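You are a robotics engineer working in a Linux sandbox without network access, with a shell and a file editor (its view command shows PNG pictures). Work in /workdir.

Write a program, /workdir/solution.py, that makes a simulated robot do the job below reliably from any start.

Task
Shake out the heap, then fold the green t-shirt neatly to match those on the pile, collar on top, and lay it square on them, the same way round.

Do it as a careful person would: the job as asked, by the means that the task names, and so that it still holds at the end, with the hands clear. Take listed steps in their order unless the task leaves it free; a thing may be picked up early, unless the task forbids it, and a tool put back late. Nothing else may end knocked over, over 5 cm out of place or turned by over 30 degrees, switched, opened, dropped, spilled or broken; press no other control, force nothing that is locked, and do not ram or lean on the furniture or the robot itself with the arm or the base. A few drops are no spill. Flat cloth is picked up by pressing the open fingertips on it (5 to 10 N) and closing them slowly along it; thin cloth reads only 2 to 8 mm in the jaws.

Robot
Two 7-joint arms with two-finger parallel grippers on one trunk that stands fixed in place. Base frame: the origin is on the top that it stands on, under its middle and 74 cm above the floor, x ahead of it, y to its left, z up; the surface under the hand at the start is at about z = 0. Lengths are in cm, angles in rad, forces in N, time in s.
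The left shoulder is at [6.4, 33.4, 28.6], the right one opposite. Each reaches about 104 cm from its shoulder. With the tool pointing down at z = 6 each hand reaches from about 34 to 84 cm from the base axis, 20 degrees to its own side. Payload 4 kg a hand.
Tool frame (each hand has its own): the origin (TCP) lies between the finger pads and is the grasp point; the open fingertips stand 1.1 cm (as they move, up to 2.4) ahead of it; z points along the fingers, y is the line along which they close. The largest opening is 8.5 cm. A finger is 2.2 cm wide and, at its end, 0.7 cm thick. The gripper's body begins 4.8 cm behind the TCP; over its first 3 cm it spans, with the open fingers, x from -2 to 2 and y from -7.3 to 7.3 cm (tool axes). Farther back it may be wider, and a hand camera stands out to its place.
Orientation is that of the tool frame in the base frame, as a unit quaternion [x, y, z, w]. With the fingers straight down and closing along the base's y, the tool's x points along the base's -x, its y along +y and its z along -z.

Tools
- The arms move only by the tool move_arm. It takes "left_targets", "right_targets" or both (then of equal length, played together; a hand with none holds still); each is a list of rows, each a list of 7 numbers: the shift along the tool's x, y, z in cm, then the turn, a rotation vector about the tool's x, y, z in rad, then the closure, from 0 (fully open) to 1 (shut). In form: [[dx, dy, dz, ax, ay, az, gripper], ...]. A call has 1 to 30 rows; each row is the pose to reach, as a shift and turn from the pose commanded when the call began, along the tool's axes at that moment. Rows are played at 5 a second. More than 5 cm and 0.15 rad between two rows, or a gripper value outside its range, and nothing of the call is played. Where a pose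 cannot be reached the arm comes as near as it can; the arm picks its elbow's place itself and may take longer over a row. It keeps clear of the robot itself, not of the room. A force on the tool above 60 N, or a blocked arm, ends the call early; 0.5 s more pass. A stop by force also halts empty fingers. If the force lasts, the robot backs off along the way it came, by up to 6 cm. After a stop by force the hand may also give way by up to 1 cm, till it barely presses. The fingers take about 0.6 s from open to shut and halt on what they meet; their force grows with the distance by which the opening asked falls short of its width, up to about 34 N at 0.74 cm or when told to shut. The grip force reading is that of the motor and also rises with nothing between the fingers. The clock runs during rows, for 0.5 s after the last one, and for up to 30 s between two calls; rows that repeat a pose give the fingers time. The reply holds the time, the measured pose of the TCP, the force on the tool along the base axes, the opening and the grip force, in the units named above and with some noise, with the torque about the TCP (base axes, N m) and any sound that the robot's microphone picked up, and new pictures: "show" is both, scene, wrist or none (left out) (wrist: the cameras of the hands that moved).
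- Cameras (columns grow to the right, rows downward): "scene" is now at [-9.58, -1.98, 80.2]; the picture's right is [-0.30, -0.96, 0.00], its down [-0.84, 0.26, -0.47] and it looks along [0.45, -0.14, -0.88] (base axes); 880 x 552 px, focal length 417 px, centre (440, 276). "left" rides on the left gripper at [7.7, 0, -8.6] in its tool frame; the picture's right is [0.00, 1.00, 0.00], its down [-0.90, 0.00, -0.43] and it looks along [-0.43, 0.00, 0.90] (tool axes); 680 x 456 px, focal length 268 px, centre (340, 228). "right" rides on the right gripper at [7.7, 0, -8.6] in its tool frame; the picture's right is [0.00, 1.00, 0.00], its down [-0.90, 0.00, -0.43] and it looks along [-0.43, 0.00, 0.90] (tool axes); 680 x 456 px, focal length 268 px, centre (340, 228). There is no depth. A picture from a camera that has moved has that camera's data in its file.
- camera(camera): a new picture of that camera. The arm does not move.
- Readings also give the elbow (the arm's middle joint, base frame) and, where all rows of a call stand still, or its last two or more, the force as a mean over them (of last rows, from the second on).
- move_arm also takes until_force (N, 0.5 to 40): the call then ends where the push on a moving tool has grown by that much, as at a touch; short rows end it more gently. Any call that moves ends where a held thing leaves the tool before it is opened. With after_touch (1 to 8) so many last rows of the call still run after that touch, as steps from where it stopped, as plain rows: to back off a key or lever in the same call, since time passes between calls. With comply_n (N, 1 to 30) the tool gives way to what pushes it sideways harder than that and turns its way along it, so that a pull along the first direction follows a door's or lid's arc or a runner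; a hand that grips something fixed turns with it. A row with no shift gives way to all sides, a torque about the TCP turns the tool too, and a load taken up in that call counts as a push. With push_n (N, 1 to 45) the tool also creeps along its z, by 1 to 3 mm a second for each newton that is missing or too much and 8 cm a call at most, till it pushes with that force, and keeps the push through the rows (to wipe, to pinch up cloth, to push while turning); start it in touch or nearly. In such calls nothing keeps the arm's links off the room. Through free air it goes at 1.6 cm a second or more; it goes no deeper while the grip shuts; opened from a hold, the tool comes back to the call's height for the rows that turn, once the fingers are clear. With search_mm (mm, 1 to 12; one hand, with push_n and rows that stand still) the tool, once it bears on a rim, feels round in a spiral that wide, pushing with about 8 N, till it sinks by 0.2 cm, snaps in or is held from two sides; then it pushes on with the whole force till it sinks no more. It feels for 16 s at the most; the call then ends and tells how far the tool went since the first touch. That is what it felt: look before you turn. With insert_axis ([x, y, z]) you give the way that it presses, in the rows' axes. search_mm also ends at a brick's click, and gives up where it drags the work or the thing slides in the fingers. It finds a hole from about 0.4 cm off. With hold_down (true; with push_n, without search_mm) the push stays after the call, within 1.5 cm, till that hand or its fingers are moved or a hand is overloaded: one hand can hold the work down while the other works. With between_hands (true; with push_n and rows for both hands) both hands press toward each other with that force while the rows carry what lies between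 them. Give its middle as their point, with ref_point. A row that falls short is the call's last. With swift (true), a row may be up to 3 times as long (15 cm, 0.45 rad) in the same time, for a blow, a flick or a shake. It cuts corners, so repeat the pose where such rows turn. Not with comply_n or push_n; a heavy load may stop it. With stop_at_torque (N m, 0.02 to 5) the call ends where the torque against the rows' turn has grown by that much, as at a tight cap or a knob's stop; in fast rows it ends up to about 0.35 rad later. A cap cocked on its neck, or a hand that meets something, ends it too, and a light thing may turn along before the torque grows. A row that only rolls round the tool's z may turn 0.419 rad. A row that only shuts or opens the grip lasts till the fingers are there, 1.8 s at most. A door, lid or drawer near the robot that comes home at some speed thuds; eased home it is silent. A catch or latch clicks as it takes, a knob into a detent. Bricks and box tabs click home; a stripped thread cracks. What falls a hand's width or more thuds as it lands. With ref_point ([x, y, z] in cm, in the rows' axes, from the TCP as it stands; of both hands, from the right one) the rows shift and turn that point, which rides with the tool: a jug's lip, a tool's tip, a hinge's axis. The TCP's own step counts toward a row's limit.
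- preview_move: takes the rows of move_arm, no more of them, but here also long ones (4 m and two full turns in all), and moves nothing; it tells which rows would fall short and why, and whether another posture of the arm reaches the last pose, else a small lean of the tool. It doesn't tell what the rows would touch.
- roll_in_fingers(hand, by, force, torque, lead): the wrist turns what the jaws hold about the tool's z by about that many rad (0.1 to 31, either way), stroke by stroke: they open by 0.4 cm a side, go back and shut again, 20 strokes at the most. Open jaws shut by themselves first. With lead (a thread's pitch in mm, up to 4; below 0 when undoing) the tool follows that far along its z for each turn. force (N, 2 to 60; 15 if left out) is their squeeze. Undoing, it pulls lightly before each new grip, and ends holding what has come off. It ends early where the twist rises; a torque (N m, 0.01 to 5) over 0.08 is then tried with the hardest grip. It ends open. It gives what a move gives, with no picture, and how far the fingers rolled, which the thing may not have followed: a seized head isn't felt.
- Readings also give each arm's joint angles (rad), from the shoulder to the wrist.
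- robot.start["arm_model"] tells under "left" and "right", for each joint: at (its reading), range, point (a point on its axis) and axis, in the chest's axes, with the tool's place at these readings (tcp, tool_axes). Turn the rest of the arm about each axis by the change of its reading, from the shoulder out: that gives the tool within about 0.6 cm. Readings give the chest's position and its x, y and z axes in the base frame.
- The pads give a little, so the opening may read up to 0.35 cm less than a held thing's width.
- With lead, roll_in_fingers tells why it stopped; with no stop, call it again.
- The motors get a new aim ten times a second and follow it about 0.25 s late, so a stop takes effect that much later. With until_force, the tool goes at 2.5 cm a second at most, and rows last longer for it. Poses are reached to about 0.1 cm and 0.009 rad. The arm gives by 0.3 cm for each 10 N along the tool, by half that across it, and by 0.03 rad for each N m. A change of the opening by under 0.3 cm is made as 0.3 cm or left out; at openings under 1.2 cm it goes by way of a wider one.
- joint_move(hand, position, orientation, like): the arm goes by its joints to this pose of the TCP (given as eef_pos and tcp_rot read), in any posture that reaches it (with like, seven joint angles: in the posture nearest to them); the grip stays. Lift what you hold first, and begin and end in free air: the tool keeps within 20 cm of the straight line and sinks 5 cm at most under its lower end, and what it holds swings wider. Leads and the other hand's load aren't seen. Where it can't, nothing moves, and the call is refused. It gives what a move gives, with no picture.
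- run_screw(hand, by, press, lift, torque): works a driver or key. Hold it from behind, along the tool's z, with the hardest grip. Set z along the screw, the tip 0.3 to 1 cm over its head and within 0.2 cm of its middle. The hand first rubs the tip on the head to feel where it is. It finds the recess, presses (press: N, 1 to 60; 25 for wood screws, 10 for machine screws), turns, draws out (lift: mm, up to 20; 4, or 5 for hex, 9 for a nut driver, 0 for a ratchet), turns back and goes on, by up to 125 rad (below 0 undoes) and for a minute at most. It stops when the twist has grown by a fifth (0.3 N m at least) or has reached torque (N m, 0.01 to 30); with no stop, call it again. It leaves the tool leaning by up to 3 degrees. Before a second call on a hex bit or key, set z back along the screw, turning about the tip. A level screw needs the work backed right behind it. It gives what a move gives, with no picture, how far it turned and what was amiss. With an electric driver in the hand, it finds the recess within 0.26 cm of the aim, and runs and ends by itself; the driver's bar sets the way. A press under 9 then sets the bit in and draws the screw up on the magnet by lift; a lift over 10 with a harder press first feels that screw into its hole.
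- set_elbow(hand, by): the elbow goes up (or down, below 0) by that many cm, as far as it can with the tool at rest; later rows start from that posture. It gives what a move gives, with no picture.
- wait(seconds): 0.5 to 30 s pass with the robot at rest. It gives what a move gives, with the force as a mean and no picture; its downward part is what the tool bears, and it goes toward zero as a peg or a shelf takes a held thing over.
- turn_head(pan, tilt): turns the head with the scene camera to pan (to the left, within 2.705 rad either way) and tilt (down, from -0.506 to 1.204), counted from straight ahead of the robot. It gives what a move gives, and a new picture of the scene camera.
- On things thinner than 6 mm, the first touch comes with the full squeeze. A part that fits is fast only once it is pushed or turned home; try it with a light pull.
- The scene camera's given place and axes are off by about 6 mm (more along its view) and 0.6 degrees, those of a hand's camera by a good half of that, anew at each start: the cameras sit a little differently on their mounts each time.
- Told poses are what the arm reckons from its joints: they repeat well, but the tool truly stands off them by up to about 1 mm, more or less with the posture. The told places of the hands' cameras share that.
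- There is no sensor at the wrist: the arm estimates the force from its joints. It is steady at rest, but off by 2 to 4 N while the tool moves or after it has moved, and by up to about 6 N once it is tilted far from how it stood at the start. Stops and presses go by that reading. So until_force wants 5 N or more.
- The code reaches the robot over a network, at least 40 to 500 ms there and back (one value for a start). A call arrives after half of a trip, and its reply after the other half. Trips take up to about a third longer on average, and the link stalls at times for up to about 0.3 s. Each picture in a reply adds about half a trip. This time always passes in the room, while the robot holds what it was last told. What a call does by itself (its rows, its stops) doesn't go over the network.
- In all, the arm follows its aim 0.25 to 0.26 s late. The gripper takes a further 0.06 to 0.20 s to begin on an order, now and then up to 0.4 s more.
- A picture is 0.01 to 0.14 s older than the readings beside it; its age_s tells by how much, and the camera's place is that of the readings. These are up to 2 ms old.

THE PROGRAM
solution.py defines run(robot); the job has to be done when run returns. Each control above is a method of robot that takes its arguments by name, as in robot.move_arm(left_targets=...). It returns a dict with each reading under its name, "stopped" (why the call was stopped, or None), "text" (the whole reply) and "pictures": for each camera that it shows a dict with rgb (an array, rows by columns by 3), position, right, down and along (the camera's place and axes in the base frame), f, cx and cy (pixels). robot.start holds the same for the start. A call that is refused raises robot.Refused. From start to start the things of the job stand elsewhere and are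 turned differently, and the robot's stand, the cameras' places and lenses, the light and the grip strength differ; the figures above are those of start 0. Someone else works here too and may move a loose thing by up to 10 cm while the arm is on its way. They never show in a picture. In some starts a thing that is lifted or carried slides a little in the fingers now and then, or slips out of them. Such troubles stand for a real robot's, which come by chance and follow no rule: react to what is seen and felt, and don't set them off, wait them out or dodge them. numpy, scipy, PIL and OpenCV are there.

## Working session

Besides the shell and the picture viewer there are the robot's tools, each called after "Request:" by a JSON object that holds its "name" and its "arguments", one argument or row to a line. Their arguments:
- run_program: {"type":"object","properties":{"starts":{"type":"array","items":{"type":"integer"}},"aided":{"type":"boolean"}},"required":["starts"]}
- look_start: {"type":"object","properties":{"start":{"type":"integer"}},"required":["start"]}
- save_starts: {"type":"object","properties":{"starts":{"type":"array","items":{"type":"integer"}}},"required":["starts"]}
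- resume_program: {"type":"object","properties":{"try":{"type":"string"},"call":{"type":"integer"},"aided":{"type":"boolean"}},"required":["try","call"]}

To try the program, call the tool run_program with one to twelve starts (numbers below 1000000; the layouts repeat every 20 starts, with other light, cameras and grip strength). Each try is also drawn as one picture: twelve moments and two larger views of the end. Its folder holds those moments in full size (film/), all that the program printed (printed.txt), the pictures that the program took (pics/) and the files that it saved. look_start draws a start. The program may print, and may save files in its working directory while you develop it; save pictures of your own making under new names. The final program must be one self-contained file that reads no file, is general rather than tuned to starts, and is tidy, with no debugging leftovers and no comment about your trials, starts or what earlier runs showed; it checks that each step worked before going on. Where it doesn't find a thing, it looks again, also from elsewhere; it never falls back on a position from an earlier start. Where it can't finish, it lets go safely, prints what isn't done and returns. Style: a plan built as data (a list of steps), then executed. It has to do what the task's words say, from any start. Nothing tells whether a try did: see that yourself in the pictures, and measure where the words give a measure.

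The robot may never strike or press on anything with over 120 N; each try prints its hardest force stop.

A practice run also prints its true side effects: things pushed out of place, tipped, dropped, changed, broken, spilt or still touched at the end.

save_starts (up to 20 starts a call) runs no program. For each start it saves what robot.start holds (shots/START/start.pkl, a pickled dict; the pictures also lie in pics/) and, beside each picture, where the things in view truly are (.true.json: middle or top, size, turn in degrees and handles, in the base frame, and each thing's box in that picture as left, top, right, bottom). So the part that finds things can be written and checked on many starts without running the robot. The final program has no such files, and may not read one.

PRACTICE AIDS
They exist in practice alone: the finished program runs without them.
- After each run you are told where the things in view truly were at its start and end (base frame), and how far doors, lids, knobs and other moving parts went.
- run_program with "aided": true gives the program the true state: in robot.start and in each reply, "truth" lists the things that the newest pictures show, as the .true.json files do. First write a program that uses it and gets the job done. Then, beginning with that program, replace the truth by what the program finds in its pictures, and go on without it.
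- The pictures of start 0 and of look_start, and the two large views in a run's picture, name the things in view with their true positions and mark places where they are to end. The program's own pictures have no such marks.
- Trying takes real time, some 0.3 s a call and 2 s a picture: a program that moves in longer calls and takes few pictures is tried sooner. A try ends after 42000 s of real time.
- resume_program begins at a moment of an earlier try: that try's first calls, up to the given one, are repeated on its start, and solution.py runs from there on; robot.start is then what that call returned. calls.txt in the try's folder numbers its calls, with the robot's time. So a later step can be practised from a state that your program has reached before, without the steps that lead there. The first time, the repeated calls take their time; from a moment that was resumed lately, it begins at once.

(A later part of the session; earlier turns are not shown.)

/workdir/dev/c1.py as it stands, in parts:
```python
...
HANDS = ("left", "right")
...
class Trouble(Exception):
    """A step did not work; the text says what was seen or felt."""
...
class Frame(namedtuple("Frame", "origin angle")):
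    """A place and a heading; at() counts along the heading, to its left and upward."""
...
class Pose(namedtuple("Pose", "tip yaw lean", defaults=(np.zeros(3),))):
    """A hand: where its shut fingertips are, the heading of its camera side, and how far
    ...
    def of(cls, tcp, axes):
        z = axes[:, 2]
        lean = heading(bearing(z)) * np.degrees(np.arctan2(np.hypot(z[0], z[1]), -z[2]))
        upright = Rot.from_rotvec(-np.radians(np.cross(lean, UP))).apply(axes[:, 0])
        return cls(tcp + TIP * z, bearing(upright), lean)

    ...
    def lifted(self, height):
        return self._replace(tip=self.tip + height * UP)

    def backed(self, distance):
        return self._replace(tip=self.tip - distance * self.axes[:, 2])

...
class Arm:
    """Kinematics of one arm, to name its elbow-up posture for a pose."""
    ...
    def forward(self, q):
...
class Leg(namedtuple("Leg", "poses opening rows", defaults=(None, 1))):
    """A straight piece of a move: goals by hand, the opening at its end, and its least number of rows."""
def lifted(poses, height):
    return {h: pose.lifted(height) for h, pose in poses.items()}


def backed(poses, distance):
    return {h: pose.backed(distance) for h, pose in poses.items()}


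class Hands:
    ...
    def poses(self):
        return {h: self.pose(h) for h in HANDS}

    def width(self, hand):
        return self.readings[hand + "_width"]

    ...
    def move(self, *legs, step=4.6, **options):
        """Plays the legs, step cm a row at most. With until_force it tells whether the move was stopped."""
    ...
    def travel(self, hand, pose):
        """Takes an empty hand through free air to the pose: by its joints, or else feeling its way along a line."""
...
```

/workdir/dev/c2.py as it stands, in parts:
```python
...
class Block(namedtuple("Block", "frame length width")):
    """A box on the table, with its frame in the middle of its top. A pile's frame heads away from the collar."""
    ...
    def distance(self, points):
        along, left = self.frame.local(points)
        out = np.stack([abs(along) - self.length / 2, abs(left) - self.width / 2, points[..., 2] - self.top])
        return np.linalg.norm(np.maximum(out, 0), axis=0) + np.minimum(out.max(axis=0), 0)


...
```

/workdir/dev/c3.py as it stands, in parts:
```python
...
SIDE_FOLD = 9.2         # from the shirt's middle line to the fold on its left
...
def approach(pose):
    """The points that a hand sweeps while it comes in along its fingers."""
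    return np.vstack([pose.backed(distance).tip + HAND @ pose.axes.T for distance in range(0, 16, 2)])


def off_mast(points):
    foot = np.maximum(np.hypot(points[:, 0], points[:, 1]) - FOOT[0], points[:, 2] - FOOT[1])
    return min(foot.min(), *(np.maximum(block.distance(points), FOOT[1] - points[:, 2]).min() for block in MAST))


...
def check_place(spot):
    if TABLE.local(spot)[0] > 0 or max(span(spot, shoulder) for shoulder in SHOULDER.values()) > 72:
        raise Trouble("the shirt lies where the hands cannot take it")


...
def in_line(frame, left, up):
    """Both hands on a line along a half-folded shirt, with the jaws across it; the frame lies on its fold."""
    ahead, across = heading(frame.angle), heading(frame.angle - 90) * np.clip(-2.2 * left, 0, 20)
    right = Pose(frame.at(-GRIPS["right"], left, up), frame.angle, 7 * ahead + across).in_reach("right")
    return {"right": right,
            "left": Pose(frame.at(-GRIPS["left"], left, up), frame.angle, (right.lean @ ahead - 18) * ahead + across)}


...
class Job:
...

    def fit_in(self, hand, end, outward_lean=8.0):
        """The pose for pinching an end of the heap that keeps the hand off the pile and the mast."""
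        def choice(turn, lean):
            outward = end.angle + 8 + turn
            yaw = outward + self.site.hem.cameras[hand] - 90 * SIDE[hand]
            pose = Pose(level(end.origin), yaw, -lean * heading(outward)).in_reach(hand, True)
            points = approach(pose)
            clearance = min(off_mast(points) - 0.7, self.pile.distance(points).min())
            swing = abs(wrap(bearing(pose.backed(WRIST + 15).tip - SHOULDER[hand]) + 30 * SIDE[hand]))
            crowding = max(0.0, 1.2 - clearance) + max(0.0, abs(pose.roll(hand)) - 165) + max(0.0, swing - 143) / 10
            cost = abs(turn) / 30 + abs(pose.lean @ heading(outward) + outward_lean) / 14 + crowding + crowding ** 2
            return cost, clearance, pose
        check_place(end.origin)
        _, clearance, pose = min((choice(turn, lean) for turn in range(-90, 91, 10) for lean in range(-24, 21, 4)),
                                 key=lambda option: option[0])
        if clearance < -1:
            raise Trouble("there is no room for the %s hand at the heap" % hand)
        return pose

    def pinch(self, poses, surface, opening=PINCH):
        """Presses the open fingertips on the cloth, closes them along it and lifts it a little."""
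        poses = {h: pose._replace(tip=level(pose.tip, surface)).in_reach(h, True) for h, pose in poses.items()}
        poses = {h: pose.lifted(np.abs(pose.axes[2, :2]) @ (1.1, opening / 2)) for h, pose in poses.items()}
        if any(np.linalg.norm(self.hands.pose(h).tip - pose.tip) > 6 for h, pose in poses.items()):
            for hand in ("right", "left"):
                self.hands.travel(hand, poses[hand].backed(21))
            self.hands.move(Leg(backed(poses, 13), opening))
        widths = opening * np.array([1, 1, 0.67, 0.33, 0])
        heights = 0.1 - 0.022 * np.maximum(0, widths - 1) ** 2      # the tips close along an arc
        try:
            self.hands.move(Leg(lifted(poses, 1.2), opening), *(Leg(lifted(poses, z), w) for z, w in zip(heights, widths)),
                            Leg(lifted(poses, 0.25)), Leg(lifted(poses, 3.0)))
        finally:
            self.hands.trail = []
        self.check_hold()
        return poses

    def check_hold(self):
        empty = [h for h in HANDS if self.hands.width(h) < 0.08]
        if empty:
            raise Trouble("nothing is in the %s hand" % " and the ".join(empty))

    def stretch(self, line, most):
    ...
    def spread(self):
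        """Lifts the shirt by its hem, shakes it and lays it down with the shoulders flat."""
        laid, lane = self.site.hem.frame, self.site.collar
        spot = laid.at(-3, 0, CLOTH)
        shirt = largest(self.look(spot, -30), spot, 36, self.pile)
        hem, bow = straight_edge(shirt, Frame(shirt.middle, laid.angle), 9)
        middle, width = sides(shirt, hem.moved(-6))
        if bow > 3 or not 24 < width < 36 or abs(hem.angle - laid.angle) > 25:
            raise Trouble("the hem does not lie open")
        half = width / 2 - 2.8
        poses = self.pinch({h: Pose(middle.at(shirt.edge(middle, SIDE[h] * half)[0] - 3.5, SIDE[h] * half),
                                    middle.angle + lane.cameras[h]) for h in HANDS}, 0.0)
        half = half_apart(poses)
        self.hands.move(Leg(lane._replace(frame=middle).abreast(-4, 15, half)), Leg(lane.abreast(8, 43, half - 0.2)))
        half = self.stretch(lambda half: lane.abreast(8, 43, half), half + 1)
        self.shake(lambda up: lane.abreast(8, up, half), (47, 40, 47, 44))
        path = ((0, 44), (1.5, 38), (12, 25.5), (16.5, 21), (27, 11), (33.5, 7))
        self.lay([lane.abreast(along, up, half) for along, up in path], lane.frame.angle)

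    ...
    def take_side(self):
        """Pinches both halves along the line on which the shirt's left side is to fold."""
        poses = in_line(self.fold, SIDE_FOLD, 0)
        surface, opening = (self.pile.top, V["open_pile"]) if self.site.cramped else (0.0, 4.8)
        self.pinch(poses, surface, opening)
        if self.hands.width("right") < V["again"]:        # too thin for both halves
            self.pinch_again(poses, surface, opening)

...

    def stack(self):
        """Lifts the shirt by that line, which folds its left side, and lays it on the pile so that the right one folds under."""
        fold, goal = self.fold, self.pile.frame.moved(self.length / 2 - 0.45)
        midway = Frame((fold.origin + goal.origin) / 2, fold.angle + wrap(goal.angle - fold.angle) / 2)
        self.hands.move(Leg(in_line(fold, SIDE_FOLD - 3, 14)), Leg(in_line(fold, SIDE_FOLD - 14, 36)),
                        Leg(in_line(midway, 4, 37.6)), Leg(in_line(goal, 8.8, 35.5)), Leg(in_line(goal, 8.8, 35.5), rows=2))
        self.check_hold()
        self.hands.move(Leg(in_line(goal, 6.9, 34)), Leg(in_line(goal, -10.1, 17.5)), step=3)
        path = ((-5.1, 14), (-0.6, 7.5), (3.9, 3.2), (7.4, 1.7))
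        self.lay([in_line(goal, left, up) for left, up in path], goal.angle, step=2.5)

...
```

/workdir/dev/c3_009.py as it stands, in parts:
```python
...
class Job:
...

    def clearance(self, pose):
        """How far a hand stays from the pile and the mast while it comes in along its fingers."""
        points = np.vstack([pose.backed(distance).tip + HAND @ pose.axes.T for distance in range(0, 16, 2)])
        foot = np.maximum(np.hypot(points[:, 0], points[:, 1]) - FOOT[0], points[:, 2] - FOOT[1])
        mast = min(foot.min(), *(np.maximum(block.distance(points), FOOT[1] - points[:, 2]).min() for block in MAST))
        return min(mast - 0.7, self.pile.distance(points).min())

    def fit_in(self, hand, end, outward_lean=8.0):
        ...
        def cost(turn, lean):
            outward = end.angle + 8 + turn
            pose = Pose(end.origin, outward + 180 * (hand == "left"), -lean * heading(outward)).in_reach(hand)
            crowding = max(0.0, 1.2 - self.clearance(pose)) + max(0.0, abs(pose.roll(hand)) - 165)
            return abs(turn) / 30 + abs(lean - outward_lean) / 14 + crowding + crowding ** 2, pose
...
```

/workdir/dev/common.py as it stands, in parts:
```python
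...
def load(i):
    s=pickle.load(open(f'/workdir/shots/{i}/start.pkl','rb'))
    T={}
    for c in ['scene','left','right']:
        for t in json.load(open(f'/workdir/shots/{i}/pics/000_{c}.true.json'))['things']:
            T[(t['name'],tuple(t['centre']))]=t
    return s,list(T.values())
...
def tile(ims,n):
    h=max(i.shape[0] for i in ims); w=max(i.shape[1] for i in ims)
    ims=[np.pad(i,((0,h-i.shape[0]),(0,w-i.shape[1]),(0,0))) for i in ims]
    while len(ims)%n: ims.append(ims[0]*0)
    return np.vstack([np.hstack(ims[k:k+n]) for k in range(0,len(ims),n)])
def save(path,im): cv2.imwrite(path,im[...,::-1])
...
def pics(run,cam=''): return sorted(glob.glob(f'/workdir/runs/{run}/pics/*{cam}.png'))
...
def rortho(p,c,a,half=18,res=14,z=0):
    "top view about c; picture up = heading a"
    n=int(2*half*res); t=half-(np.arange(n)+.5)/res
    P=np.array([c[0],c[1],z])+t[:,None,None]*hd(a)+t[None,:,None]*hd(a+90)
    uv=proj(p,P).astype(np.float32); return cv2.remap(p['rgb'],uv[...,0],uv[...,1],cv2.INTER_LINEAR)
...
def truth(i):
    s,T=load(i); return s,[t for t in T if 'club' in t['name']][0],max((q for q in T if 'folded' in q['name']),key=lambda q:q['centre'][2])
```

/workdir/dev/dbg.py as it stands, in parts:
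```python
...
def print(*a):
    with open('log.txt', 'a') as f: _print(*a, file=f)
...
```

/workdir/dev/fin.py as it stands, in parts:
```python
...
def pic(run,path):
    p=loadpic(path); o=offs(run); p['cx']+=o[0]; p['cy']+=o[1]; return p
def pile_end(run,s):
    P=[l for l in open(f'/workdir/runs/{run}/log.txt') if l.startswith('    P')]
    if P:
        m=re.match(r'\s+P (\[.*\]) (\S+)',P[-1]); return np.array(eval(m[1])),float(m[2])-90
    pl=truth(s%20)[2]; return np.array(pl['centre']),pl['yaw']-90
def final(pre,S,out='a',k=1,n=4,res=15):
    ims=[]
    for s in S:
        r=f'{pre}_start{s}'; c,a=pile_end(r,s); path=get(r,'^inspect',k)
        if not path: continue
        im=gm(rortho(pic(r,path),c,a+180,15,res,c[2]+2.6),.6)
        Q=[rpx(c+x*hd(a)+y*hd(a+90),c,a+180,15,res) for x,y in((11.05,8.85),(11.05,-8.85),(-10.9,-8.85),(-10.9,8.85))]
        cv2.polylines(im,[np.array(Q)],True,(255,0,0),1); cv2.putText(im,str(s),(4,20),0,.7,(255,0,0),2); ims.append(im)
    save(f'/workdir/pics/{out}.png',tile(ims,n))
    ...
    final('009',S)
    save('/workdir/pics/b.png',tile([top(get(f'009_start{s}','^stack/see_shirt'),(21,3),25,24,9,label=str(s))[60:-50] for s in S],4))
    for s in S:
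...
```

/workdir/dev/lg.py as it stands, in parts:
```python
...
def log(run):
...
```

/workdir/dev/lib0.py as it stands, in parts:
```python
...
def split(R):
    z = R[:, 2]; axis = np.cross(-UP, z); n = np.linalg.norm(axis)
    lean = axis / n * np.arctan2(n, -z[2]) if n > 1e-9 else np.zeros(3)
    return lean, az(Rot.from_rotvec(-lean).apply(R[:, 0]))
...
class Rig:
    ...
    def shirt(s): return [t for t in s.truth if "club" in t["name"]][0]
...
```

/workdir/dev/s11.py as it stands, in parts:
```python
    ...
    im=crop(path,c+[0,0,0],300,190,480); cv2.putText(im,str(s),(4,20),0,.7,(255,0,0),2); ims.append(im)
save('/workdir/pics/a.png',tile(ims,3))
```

```bash
cd /workdir/runs; cat 014_start54/log.txt | cut -c1-150 | tail -42; ls 014_start54/pics; tail -c 600 /workdir/solution.py
```

```text
job
pile seen [-4.24 -1.77] {'left': 0.0, 'right': 0.0}
#1 stack move_arm rows=20 t=192.6 real=116 PIC  
    l p=[31.68, -21.34, 43.69] F=[2.0, -1.2, -1.1] w=0.48 g=28.4 q=[1.0, 0.56, 0.02, 0.73, -0.29, 1.62, -2.16] 
    r p=[26.71, -33.85, 43.91] F=[-0.2, 0.2, -5.5] w=0.65 g=10.9 q=[1.37, -0.3, 1.13, 1.56, 0.09, 1.94, 0.86]
    T [27.7, -29.7, 31.7] [[21.6, -37.5, 17.7], [22.9, -35.1, 34.7], [25.6, -28.0, 28.8], [28.9, -31.5, 11.9]] [25.2, -39.1, 35.6] 0.1
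    P [35.7, -33.7, 5.2] 154.0
#2 stack move_arm rows=9 t=195.7 real=198 PIC  
    l p=[48.12, -29.15, 25.63] F=[1.1, -1.7, 0.4] w=0.43 g=27.3 q=[1.03, 0.85, 0.14, 0.78, -0.11, 1.11, -2.07] 
    r p=[42.31, -41.51, 25.84] F=[0.9, -0.7, -2.3] w=0.65 g=10.8 q=[1.33, -0.37, 1.3, 2.15, 0.56, 0.78, 0.82]
    T [44.1, -37.5, 14.9] [[33.6, -43.0, 6.4], [41.9, -43.3, 16.0], [43.6, -36.5, 10.0], [34.3, -33.7, 6.7]] [43.7, -47.7, 18.5] 0.16
    P [35.7, -33.7, 5.2] 154.0
#3 stack/lay move_arm rows=12 t=199.1 real=323 PIC  
    l p=[33.06, -21.89, 10.1] F=[2.2, -2.1, -1.9] w=0.43 g=27.8 q=[1.02, 0.82, 0.01, 1.33, -0.26, 0.89, -1.99] 
    r p=[27.46, -34.57, 10.1] F=[2.3, -1.4, -1.9] w=0.65 g=10.3 q=[1.94, -0.51, 1.94, 2.49, 0.64, 0.62, 0.6]
    T [35.8, -33.7, 7.4] [[32.9, -42.9, 6.4], [32.0, -38.8, 6.4], [39.4, -34.0, 7.6], [34.3, -33.7, 6.3]] [29.3, -41.8, 8.1] 0.27
    P [35.7, -33.7, 5.2] 154.0
#4 stack/lay move_arm rows=7 t=202.2 real=394 PIC  
    l p=[33.08, -22.05, 24.83] F=[1.5, 0.4, 0.9] w=3.55 g=0.0 q=[1.03, 0.68, 0.04, 1.1, -0.24, 1.24, -2.07] 
    r p=[27.62, -34.6, 25.07] F=[2.3, -1.4, -4.9] w=3.52 g=0.1 q=[1.37, -0.4, 1.22, 2.14, 0.25, 1.24, 0.84]
    T [35.8, -33.7, 7.4] [[32.9, -42.9, 6.4], [32.2, -38.9, 6.4], [39.5, -34.1, 7.6], [34.3, -33.7, 6.3]] [29.5, -42.1, 7.8] 0.28
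    P [35.7, -33.7, 5.2] 154.0
#5 inspect move_arm rows=3 t=204.5 real=400   
    l p=[33.06, -22.07, 36.92] F=[2.2, -4.3, -0.9] w=3.55 g=0.0 q=[1.03, 0.67, 0.05, 0.73, -0.23, 1.62, -2.15]
    T [35.8, -33.7, 7.4] [[32.9, -42.9, 6.4], [32.2, -38.9, 6.4], [39.5, -34.1, 7.6], [34.3, -33.7, 6.3]] [29.5, -42.1, 7.8] 0.28
    P [35.7, -33.7, 5.2] 154.0
#6 inspect/look/travel joint_move rows=0 t=213.6 real=424   
    l p=[34.06, 33.95, 38.36] F=[1.5, 0.6, -1.3] w=3.55 g=0.0 q=[-0.04, -0.08, 0.0, 1.69, -0.0, 1.53, 0.74]
    T [35.8, -33.7, 7.4] [[32.9, -42.9, 6.4], [32.2, -38.9, 6.4], [39.5, -34.1, 7.6], [34.3, -33.7, 6.3]] [29.5, -42.1, 7.8] 0.28
    P [35.7, -33.7, 5.2] 154.0
#7 inspect/look/look_down/travel joint_move rows=0 t=221.4 real=451   
    r p=[33.7, -27.33, 38.49] F=[-0.1, -2.6, -1.6] w=3.52 g=0.1 q=[0.38, -0.06, 0.05, 1.67, 0.13, 1.56, -1.56]
    T [35.8, -33.7, 7.4] [[32.9, -42.9, 6.4], [32.2, -38.9, 6.4], [39.5, -34.1, 7.6], [34.3, -33.7, 6.3]] [29.5, -42.1, 7.8] 0.28
    P [35.7, -33.7, 5.2] 154.0
#8 inspect/look/look_down camera rows= t=None real=453 PIC 
    T [35.8, -33.7, 7.4] [[32.9, -42.9, 6.4], [32.2, -38.9, 6.4], [39.5, -34.1, 7.6], [34.3, -33.7, 6.3]] [29.5, -42.1, 7.8] 0.28
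    P [35.7, -33.7, 5.2] 154.0
print Frame(origin=array([ 33.62, -35.16,   7.8 ]), angle=63.0)
083_left.json
083_left.png
083_right.json
083_right.png
084_left.json
084_left.png
084_right.json
084_right.png
086_left.json
086_left.png
086_right.json
086_right.png
087_left.json
087_left.png
087_right.json
087_right.png
088_left.json
088_left.png
088_right.json
088_right.png
094_right.json
094_right.png
 try:
        _, lay, pile, fold, length, off = min(CASES, key=lambda c: span(c[0], robot.start["left_eef_pos"]))
        spy = Spy(robot); spy.__dict__["start"] = {**MODELS[lay], **robot.start}
        job = Job(spy)
        job.pile = Block(Frame(np.array(pile[0]), pile[1]), *pile[2:]); job.site = Site.beside(job.pile)
        job.fold, job.length, job.camera_offset = Frame(np.array(fold[0]), fold[1]), length, np.array(off)
        print("pile seen", job.camera_offset, job.hands.opening)
        job.stack(); job.inspect()
    except Exception:
        print("FAILED", traceback.format_exc())
```

Request:
{"name": "resume_program", "arguments": {
  "try": "011_start48",
  "call": 61,
  "aided": true
}}

```text
start 48: the program ran to its end; ended at 227 s after 8 calls; force stops 0; side effects: none; picture: runs/015_start48/film.png
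truly, at the start (base frame, cm): green club t-shirt middle [-0.8, 15.7, 3.4], its own corners (two of the hem, then the upper outer ends) [[5.2, 21.0, 0.1], [0.1, 15.9, 0.1], [-10.5, 20.9, 0.1], [8.1, 12.7, 0.1]], the middle of its top edge [-9.3, 12.5, 0.8], 20% lying open; folded green t-shirt middle [22.3, -3.0, 5.2], turned 146.0 degrees; folded green t-shirt middle [21.8, -4.2, 3.1], turned 147.0 degrees; folded green t-shirt middle [22.6, -4.1, 1.0], turned 144.0 degrees
truly, at the end (base frame, cm): green club t-shirt middle [23.3, -2.0, 8.1], its own corners (two of the hem, then the upper outer ends) [[17.4, -7.5, 6.4], [19.2, -9.8, 6.8], [25.6, -4.6, 8.7], [22.5, -1.6, 6.6]], the middle of its top edge [17.7, -9.7, 8.1], 27% lying open; folded green t-shirt middle [22.3, -3.0, 5.2], turned 146.0 degrees; folded green t-shirt middle [21.9, -4.2, 3.1], turned 147.0 degrees; folded green t-shirt middle [22.6, -4.1, 1.0], turned 144.0 degrees
```

```bash
cd /workdir/runs; grep -v '^    [TP] ' 015_start48/log.txt | cut -c1-110 | head -18; cd ../dev; python3 - <<'EOF'
from fin import *
ims=[]
for r,s in (('014_start54',54),('011_start54',54),('015_start48',48),('011_start48',48)):
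    c,a=pile_end(r,s); path=pics(r,'right')[-1] if r>'012' else get(r,'^inspect',1)
    im=gm(rortho(pic(r,path),c,a+180,15,13,c[2]+2.6),.6)
    Q=[rpx(c+x*hd(a)+y*hd(a+90),c,a+180,15,13) for x,y in((11.05,8.85),(11.05,-8.85),(-10.9,-8.85),(-10.9,8.85))]
    cv2.polylines(im,[np.array(Q)],True,(255,0,0),1); cv2.putText(im,r,(4,20),0,.6,(255,0,0),2); ims.append(im)
save('/workdir/pics/a.png',tile(ims,4))
EOF
```

```text
job
pile seen [1.48 2.33] {'left': 0.0, 'right': 0.0}
#1 stack move_arm rows=16 t=205.4 real=160 PIC  
    l p=[19.77, 9.31, 43.84] F=[0.3, 0.8, -0.6] w=0.43 g=27.7 q=[0.54, -0.14, -0.21, 1.59, -0.24, 1.66, -1.76]
    r p=[12.1, -2.24, 43.89] F=[0.2, -0.3, 0.9] w=0.43 g=28.2 q=[1.38, -0.06, -0.04, 1.5, 0.05, 1.61, -0.43]
#2 stack move_arm rows=9 t=208.1 real=246 PIC  
    l p=[34.86, -0.91, 25.69] F=[-0.8, 0.7, -2.3] w=0.43 g=27.7 q=[0.56, 0.15, -0.25, 1.96, -0.12, 0.66, -1.7]
    r p=[27.24, -12.4, 25.78] F=[1.0, 3.1, 1.7] w=0.43 g=27.8 q=[1.2, -0.04, 0.05, 2.14, 0.43, 1.01, -0.39]
#3 stack/lay move_arm rows=12 t=211.2 real=391 PIC  
    l p=[20.9, 8.31, 10.05] F=[0.8, 0.9, -2.6] w=0.41 g=27.7 q=[0.58, 0.33, -0.3, 2.37, -0.22, 0.4, -1.66] 
    r p=[13.45, -3.09, 10.13] F=[2.1, -1.0, 3.3] w=0.43 g=27.6 q=[1.45, 0.31, 0.09, 2.35, 0.08, 0.38, -0.46]
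#4 stack/lay move_arm rows=7 t=213.5 real=445 PIC  
    l p=[21.0, 8.29, 25.1] F=[-1.2, -0.1, -1.4] w=3.51 g=0.1 q=[0.53, -0.01, -0.28, 2.08, -0.22, 1.03, -1.7] 
    r p=[13.4, -3.18, 25.14] F=[1.0, -0.9, -2.2] w=3.56 g=0.0 q=[1.4, -0.02, 0.04, 2.08, 0.05, 0.96, -0.4]
#5 inspect move_arm rows=3 t=214.8 real=448   
    l p=[21.03, 8.24, 37.09] F=[0.4, -0.2, -1.2] w=3.51 g=0.1 q=[0.51, -0.1, -0.27, 1.76, -0.22, 1.44, -1.74]
#6 inspect/look/travel joint_move rows=0 t=222.7 real=461   
    l p=[34.03, 33.99, 38.38] F=[-0.1, -1.3, -2.0] w=3.51 g=0.0 q=[0.04, -0.08, 0.08, 1.69, 0.0, 1.54, 0.73]Traceback (most recent call last):
  File "<stdin>", line 5, in <module>
  File "/workdir/dev/fin.py", line 6, in pic
    p=loadpic(path); o=offs(run); p['cx']+=o[0]; p['cy']+=o[1]; return p
                       ~~~~^^^^^
  File "/workdir/dev/fin.py", line 3, in offs
    l=[l for l in open(f'/workdir/runs/{run}/log.txt') if l.startswith('pile') and l.rstrip().endswith(']')][-1]
      ~~~~~~~~~~~~~~~~~~~~~~~~~~~~~~~~~~~~~~~~~~~~~~~~~~~~~~~~~~~~~~~~~~~~~~~~~~~~~~~~~~~~~~~~~~~~~~~~~~~~~~^^^^
IndexError: list index out of range
```

View /workdir/pics/a.png

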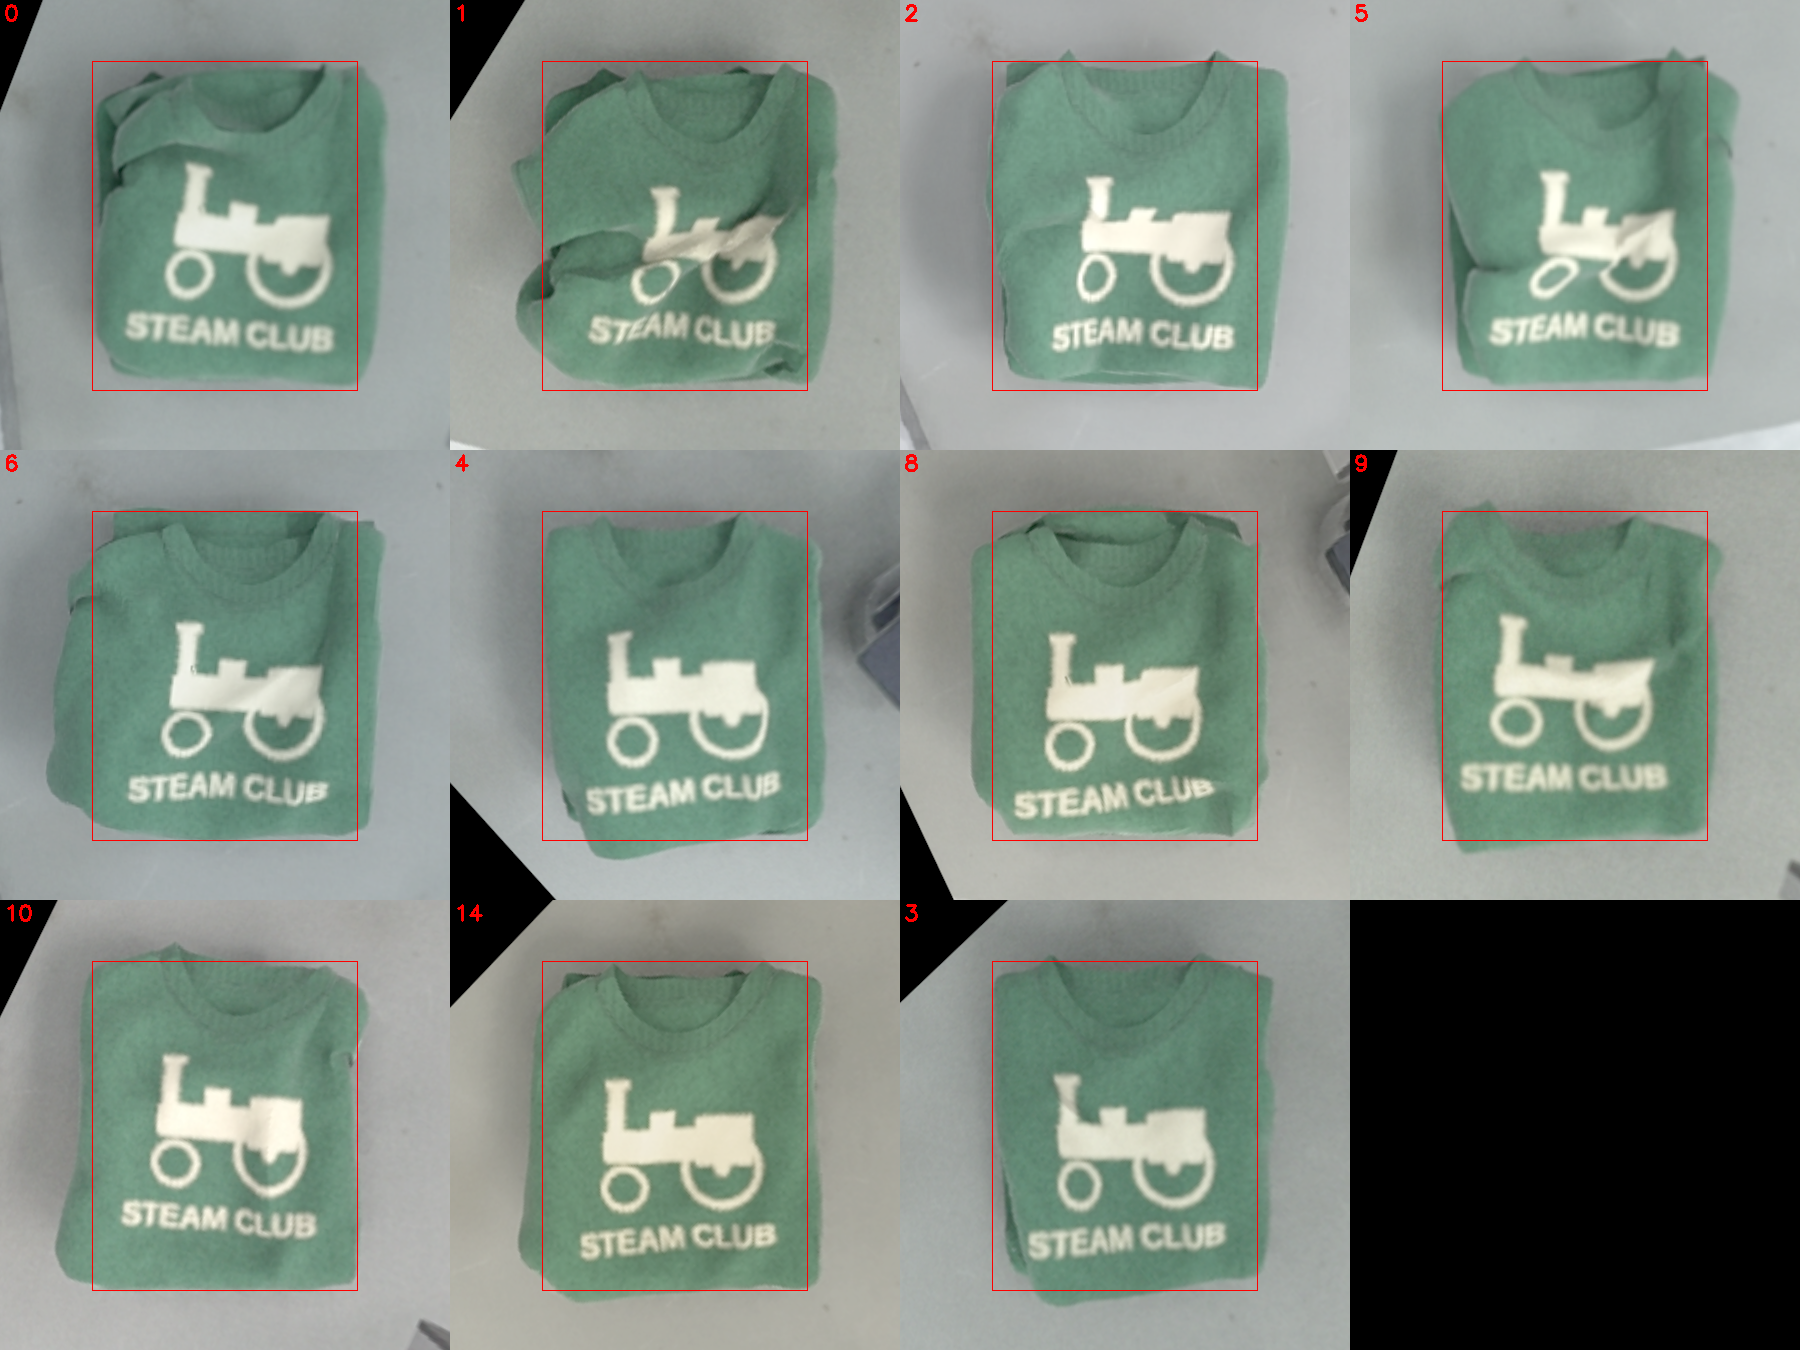

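```bash
cd /workdir/dev; python3 - <<'EOF'
from fin import *
ims=[]
for r,s in (('014_start54',54),('011_start54',54),('015_start48',48),('011_start48',48)):
    c,a=pile_end(r,s); path=pics(r,'right')[-1] if r>'012' else get(r,'^inspect',1)
    im=gm(rortho(pic('011'+r[3:],path),c,a+180,15,11,c[2]+2.6),.6)
    Q=[rpx(c+x*hd(a)+y*hd(a+90),c,a+180,15,11) for x,y in((11.05,8.85),(11.05,-8.85),(-10.9,-8.85),(-10.9,8.85))]
    cv2.polylines(im,[np.array(Q)],True,(255,0,0),1); cv2.putText(im,r,(4,20),0,.6,(255,0,0),2); ims.append(im)
save('/workdir/pics/b.png',tile(ims,4))
EOF
```

```text
Traceback (most recent call last):
  File "<stdin>", line 5, in <module>
  File "/workdir/dev/fin.py", line 6, in pic
    p=loadpic(path); o=offs(run); p['cx']+=o[0]; p['cy']+=o[1]; return p
  File "/workdir/dev/common.py", line 32, in loadpic
    p=json.load(open(path[:-4]+'.json')); p={k:(np.array(v) if isinstance(v,list) else v) for k,v in p.items()}
                     ~~~~^^^^^
TypeError: 'NoneType' object is not subscriptable
```

View /workdir/pics/b.png

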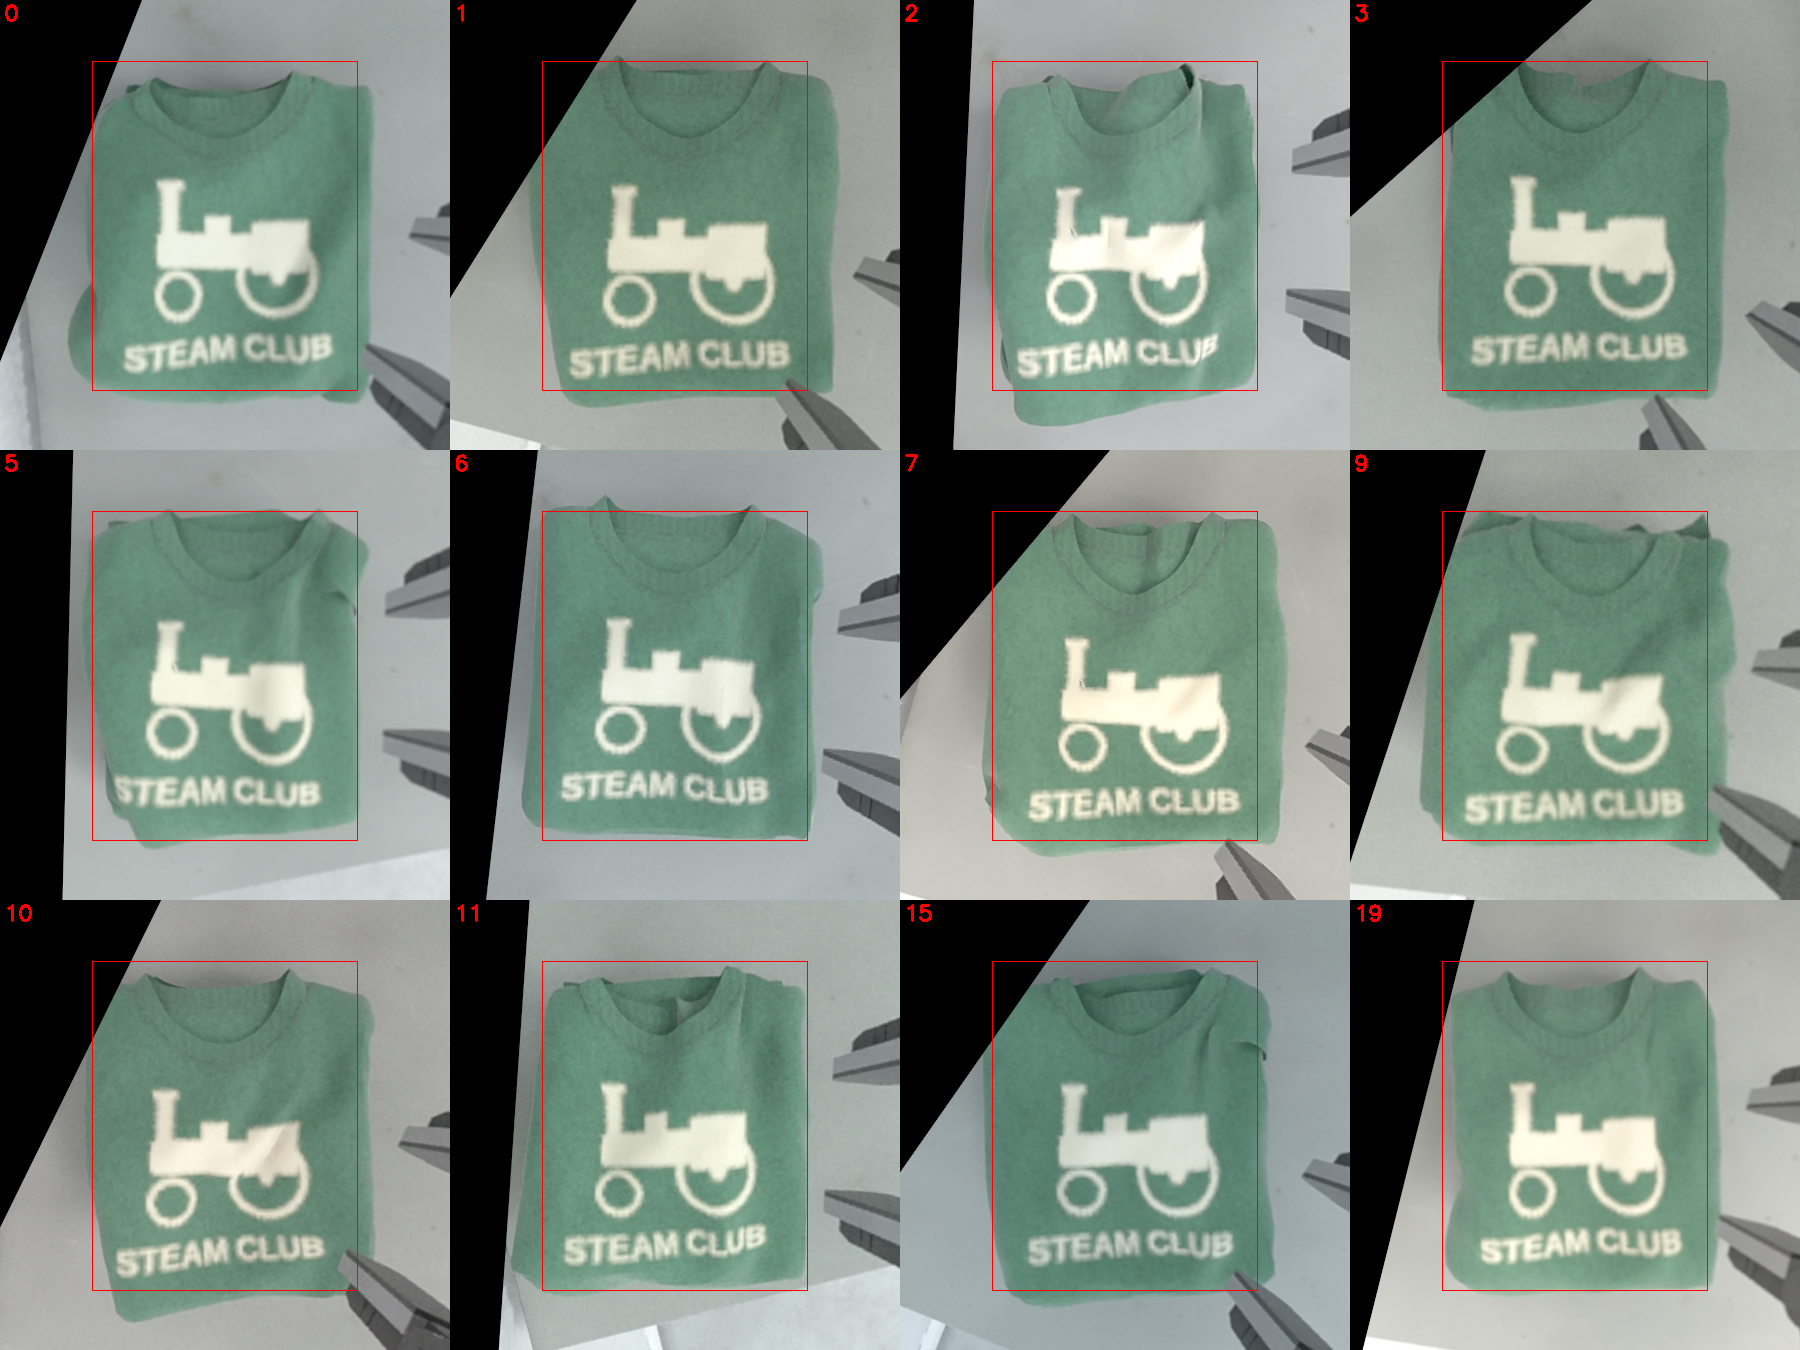

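```bash
cd /workdir/dev; rm -f ../pics/*.png; python3 - <<'EOF'
from fin import *
ims=[]
for r,s in (('014_start54',54),('011_start54',54),('015_start48',48),('011_start48',48)):
    c,a=pile_end(r,s); path=pics(r,'right')[-1]
    im=gm(rortho(pic('011'+r[3:],path),c,a+180,15,11,c[2]+2.6),.6)
    Q=[rpx(c+x*hd(a)+y*hd(a+90),c,a+180,15,11) for x,y in((11.05,8.85),(11.05,-8.85),(-10.9,-8.85),(-10.9,8.85))]
    cv2.polylines(im,[np.array(Q)],True,(255,0,0),1); cv2.putText(im,r,(4,20),0,.6,(255,0,0),2); ims.append(im)
save('/workdir/pics/b.png',tile(ims,4)); print('ok')
EOF
```

```text
ok
```

View /workdir/pics/b.png

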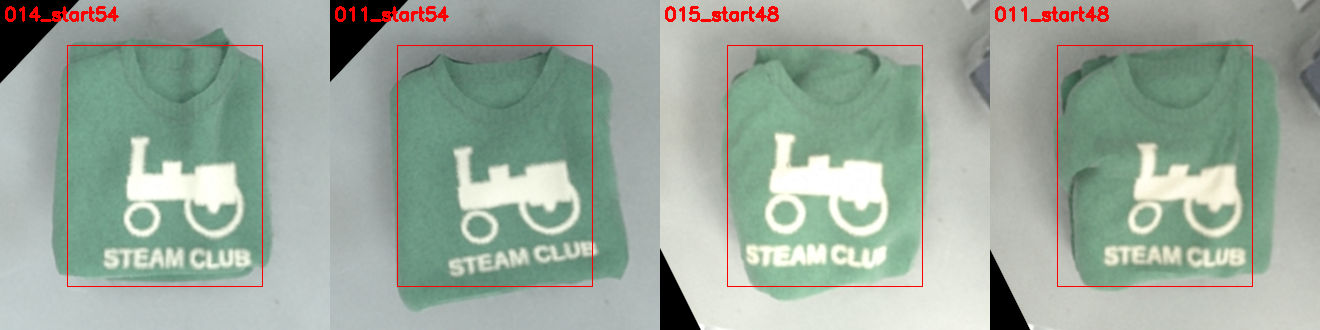

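```bash
cd /workdir/dev; for f in c1 c2 c3 c4; do cp $f.py ${f}_013.py; done; python3 - <<'EOF'
s=open('c3.py').read()
def rep(a,b):
    global s
    assert s.count(a)==1,a
    s=s.replace(a,b)
rep('''    def fit_in(self, hand''','''    def clearance(self, pose):
        points = approach(pose)
        return min(off_mast(points) - 0.7, self.pile.distance(points).min())

    def fit_in(self, hand''')
rep('''            points = approach(pose)
            clearance = min(off_mast(points) - 0.7, self.pile.distance(points).min())
            swing''','''            swing''')
rep('''crowding = max(0.0, 1.2 - clearance) +''','''crowding = max(0.0, 1.2 - self.clearance(pose)) +''')
rep('''            return cost, clearance, pose
        check_place(end.origin)
        _, clearance, pose = min((choice(turn, lean) for turn in range(-90, 91, 10) for lean in range(-24, 21, 4)),
                                 key=lambda option: option[0])
        if clearance < -1:
            raise Trouble("there is no room for the %s hand at the heap" % hand)
        return pose
''','''            return cost, pose
        check_place(end.origin)
        options = [choice(turn, lean) for turn in range(-90, 91, 10) for lean in range(-24, 21, 4)]
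        return min(options, key=lambda option: option[0])[1]
''')
rep('''        if any(np.linalg.norm(self.hands.pose(h).tip - pose.tip) > 6 for h, pose in poses.items()):
            for hand in ("right", "left"):
                self.hands.travel(hand, poses[hand].backed(21))
            self.hands.move(Leg(backed(poses, 13), opening))
''','''        if min(map(self.clearance, poses.values())) < -1:
            raise Trouble("the pile or the mast leaves no room for a hand")
        for hand in ("right", "left"):
            self.hands.travel(hand, poses[hand].backed(21))
        self.hands.move(Leg(backed(poses, 13), opening))
''')
rep('''    def check_hold(self):
        empty = [h for h in HANDS if self.hands.width(h) < 0.08]
        if empty:
            raise Trouble("nothing is in the %s hand" % " and the ".join(empty))
''','''    def check_hold(self, least=0.08):
        empty = [h for h in HANDS if self.hands.width(h) < least]
        if empty:
            raise Trouble("too little cloth is in the %s hand" % " and the ".join(empty))
''')
rep('''        half = width / 2 - 2.8
''','''        if shirt.area < 21 * width:     # a bunched shirt hangs short, and would be laid beyond the top's edge
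            lane = lane._replace(room=min(lane.room, 16.5))
        half = width / 2 - 2.8
''')
a=s.index("        poses = in_line(self.fold, SIDE_FOLD, 0)"); b=s.index("    def stack(self)")
s=s[:a]+'''        surface, opening = (self.pile.top, 5.6) if self.site.cramped else (0.0, 4.8)
        self.pinch(in_line(self.fold, SIDE_FOLD, 0), surface, opening)
        self.check_hold(0.33)

'''+s[b:]
open('c3.py','w').write(s)
EOF
grep -n 'V\[' c1.py c2.py c3.py c4.py
cat > cl.py <<'EOF'
from fin import *
exec(open('c1.py').read()+open('c2.py').read()+open('c3.py').read())
out={}
W=[]
for run in sorted(os.listdir('/workdir/runs')):
    if run[:3] not in('011','012','013') or not os.path.exists(f'/workdir/runs/{run}/log.txt'): continue
    s=int(run.split('start')[1]); st,_=load(s%20); pl=truth(s%20)[2]; pile=Block(Frame(np.array([*pl['centre'][:2],6.1]),pl['yaw']-90),21.7,17.7)
    for e in log(run):
        if e['tag'].endswith('/pinch') and e['name']=='move_arm' and 'l' in e and 'r' in e and (e['l']['w']<1.5 or e['l']['p'][2]<9):
            for h in HANDS:
                tcp,tool,_,_=Arm(st,h).forward(np.array(e[h[0]]['q'])); p=Pose.of(np.array(e[h[0]]['p']),tool.as_matrix()).lifted(-3)
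                pts=approach(p); c=min(off_mast(pts)-.7,pile.distance(pts).min())
                out.setdefault((e['tag'],s%20 in(4,8)),[]).append((round(float(c),1),run,h))
            if e['tag'].startswith(('stack','take')): W.append((e['l']['w'],e['r']['w']))
for k,v in out.items(): print(k,sorted(v)[:4])
print(np.sort(np.array(W),0).T)
EOF
python3 cl.py
```

```text
('shake_out/pinch', False) [(-0.1, '011_start56', 'right'), (0.9, '011_start52', 'right'), (1.1, '012_start7', 'right'), (1.2, '011_start53', 'right')]
('spread/pinch', False) [(-0.3, '011_start56', 'right'), (0.0, '012_start9', 'right'), (0.0, '013_start9', 'right'), (2.6, '013_start11', 'left')]
('halve/pinch', False) [(-1.5, '013_start9', 'right'), (-0.3, '013_start9', 'right'), (5.6, '012_start5', 'right'), (5.6, '013_start9', 'right')]
('stack/pinch', False) [(1.9, '011_start52', 'right'), (1.9, '012_start9', 'right'), (2.1, '011_start40', 'right'), (2.1, '011_start47', 'right')]
('shake_out/pinch', True) [(0.8, '011_start44', 'right'), (0.9, '013_start4', 'right'), (1.1, '012_start4', 'right'), (1.4, '012_start8', 'right')]
('spread/pinch', True) [(0.8, '011_start48', 'right'), (5.1, '013_start8', 'right'), (5.6, '012_start8', 'right'), (9.2, '013_start4', 'right')]
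('halve/pinch', True) [(-2.2, '013_start8', 'right'), (-1.9, '012_start4', 'right'), (-1.0, '012_start8', 'right'), (-0.8, '011_start48', 'right')]
('stack/pinch', True) [(-0.4, '011_start44', 'right'), (-0.2, '011_start48', 'right'), (-0.2, '011_start48', 'right'), (-0.1, '012_start8', 'left')]
('take_side/pinch', False) [(2.2, '013_start9', 'right'), (2.4, '013_start1', 'right'), (2.4, '013_start3', 'right'), (2.5, '013_start5', 'right')]
('take_side/pinch', True) [(-0.1, '013_start4', 'left'), (-0.1, '013_start4', 'right'), (-0.1, '013_start8', 'left'), (-0.1, '013_start8', 'right')]
[[0.41 0.43 0.48 0.51 0.52 0.53 0.53 0.55 0.56 0.57 0.57 0.59 0.59 0.6
  0.6  0.61 0.61 0.61 0.61 0.63 0.64 0.64 0.64 0.65 0.65 0.65 0.65 0.65
  0.65 0.66 0.67 0.68 0.68 0.68 0.7  0.71 0.72 0.72 0.72 0.75 0.75 0.77
  0.8 ]
 [0.   0.   0.43 0.43 0.44 0.47 0.52 0.52 0.53 0.55 0.6  0.64 0.64 0.64
  0.65 0.65 0.65 0.65 0.67 0.67 0.68 0.68 0.68 0.68 0.7  0.71 0.71 0.71
  0.72 0.73 0.75 0.76 0.76 0.76 0.76 0.77 0.77 0.8  0.81 0.82 0.83 0.85
  0.86]]
```

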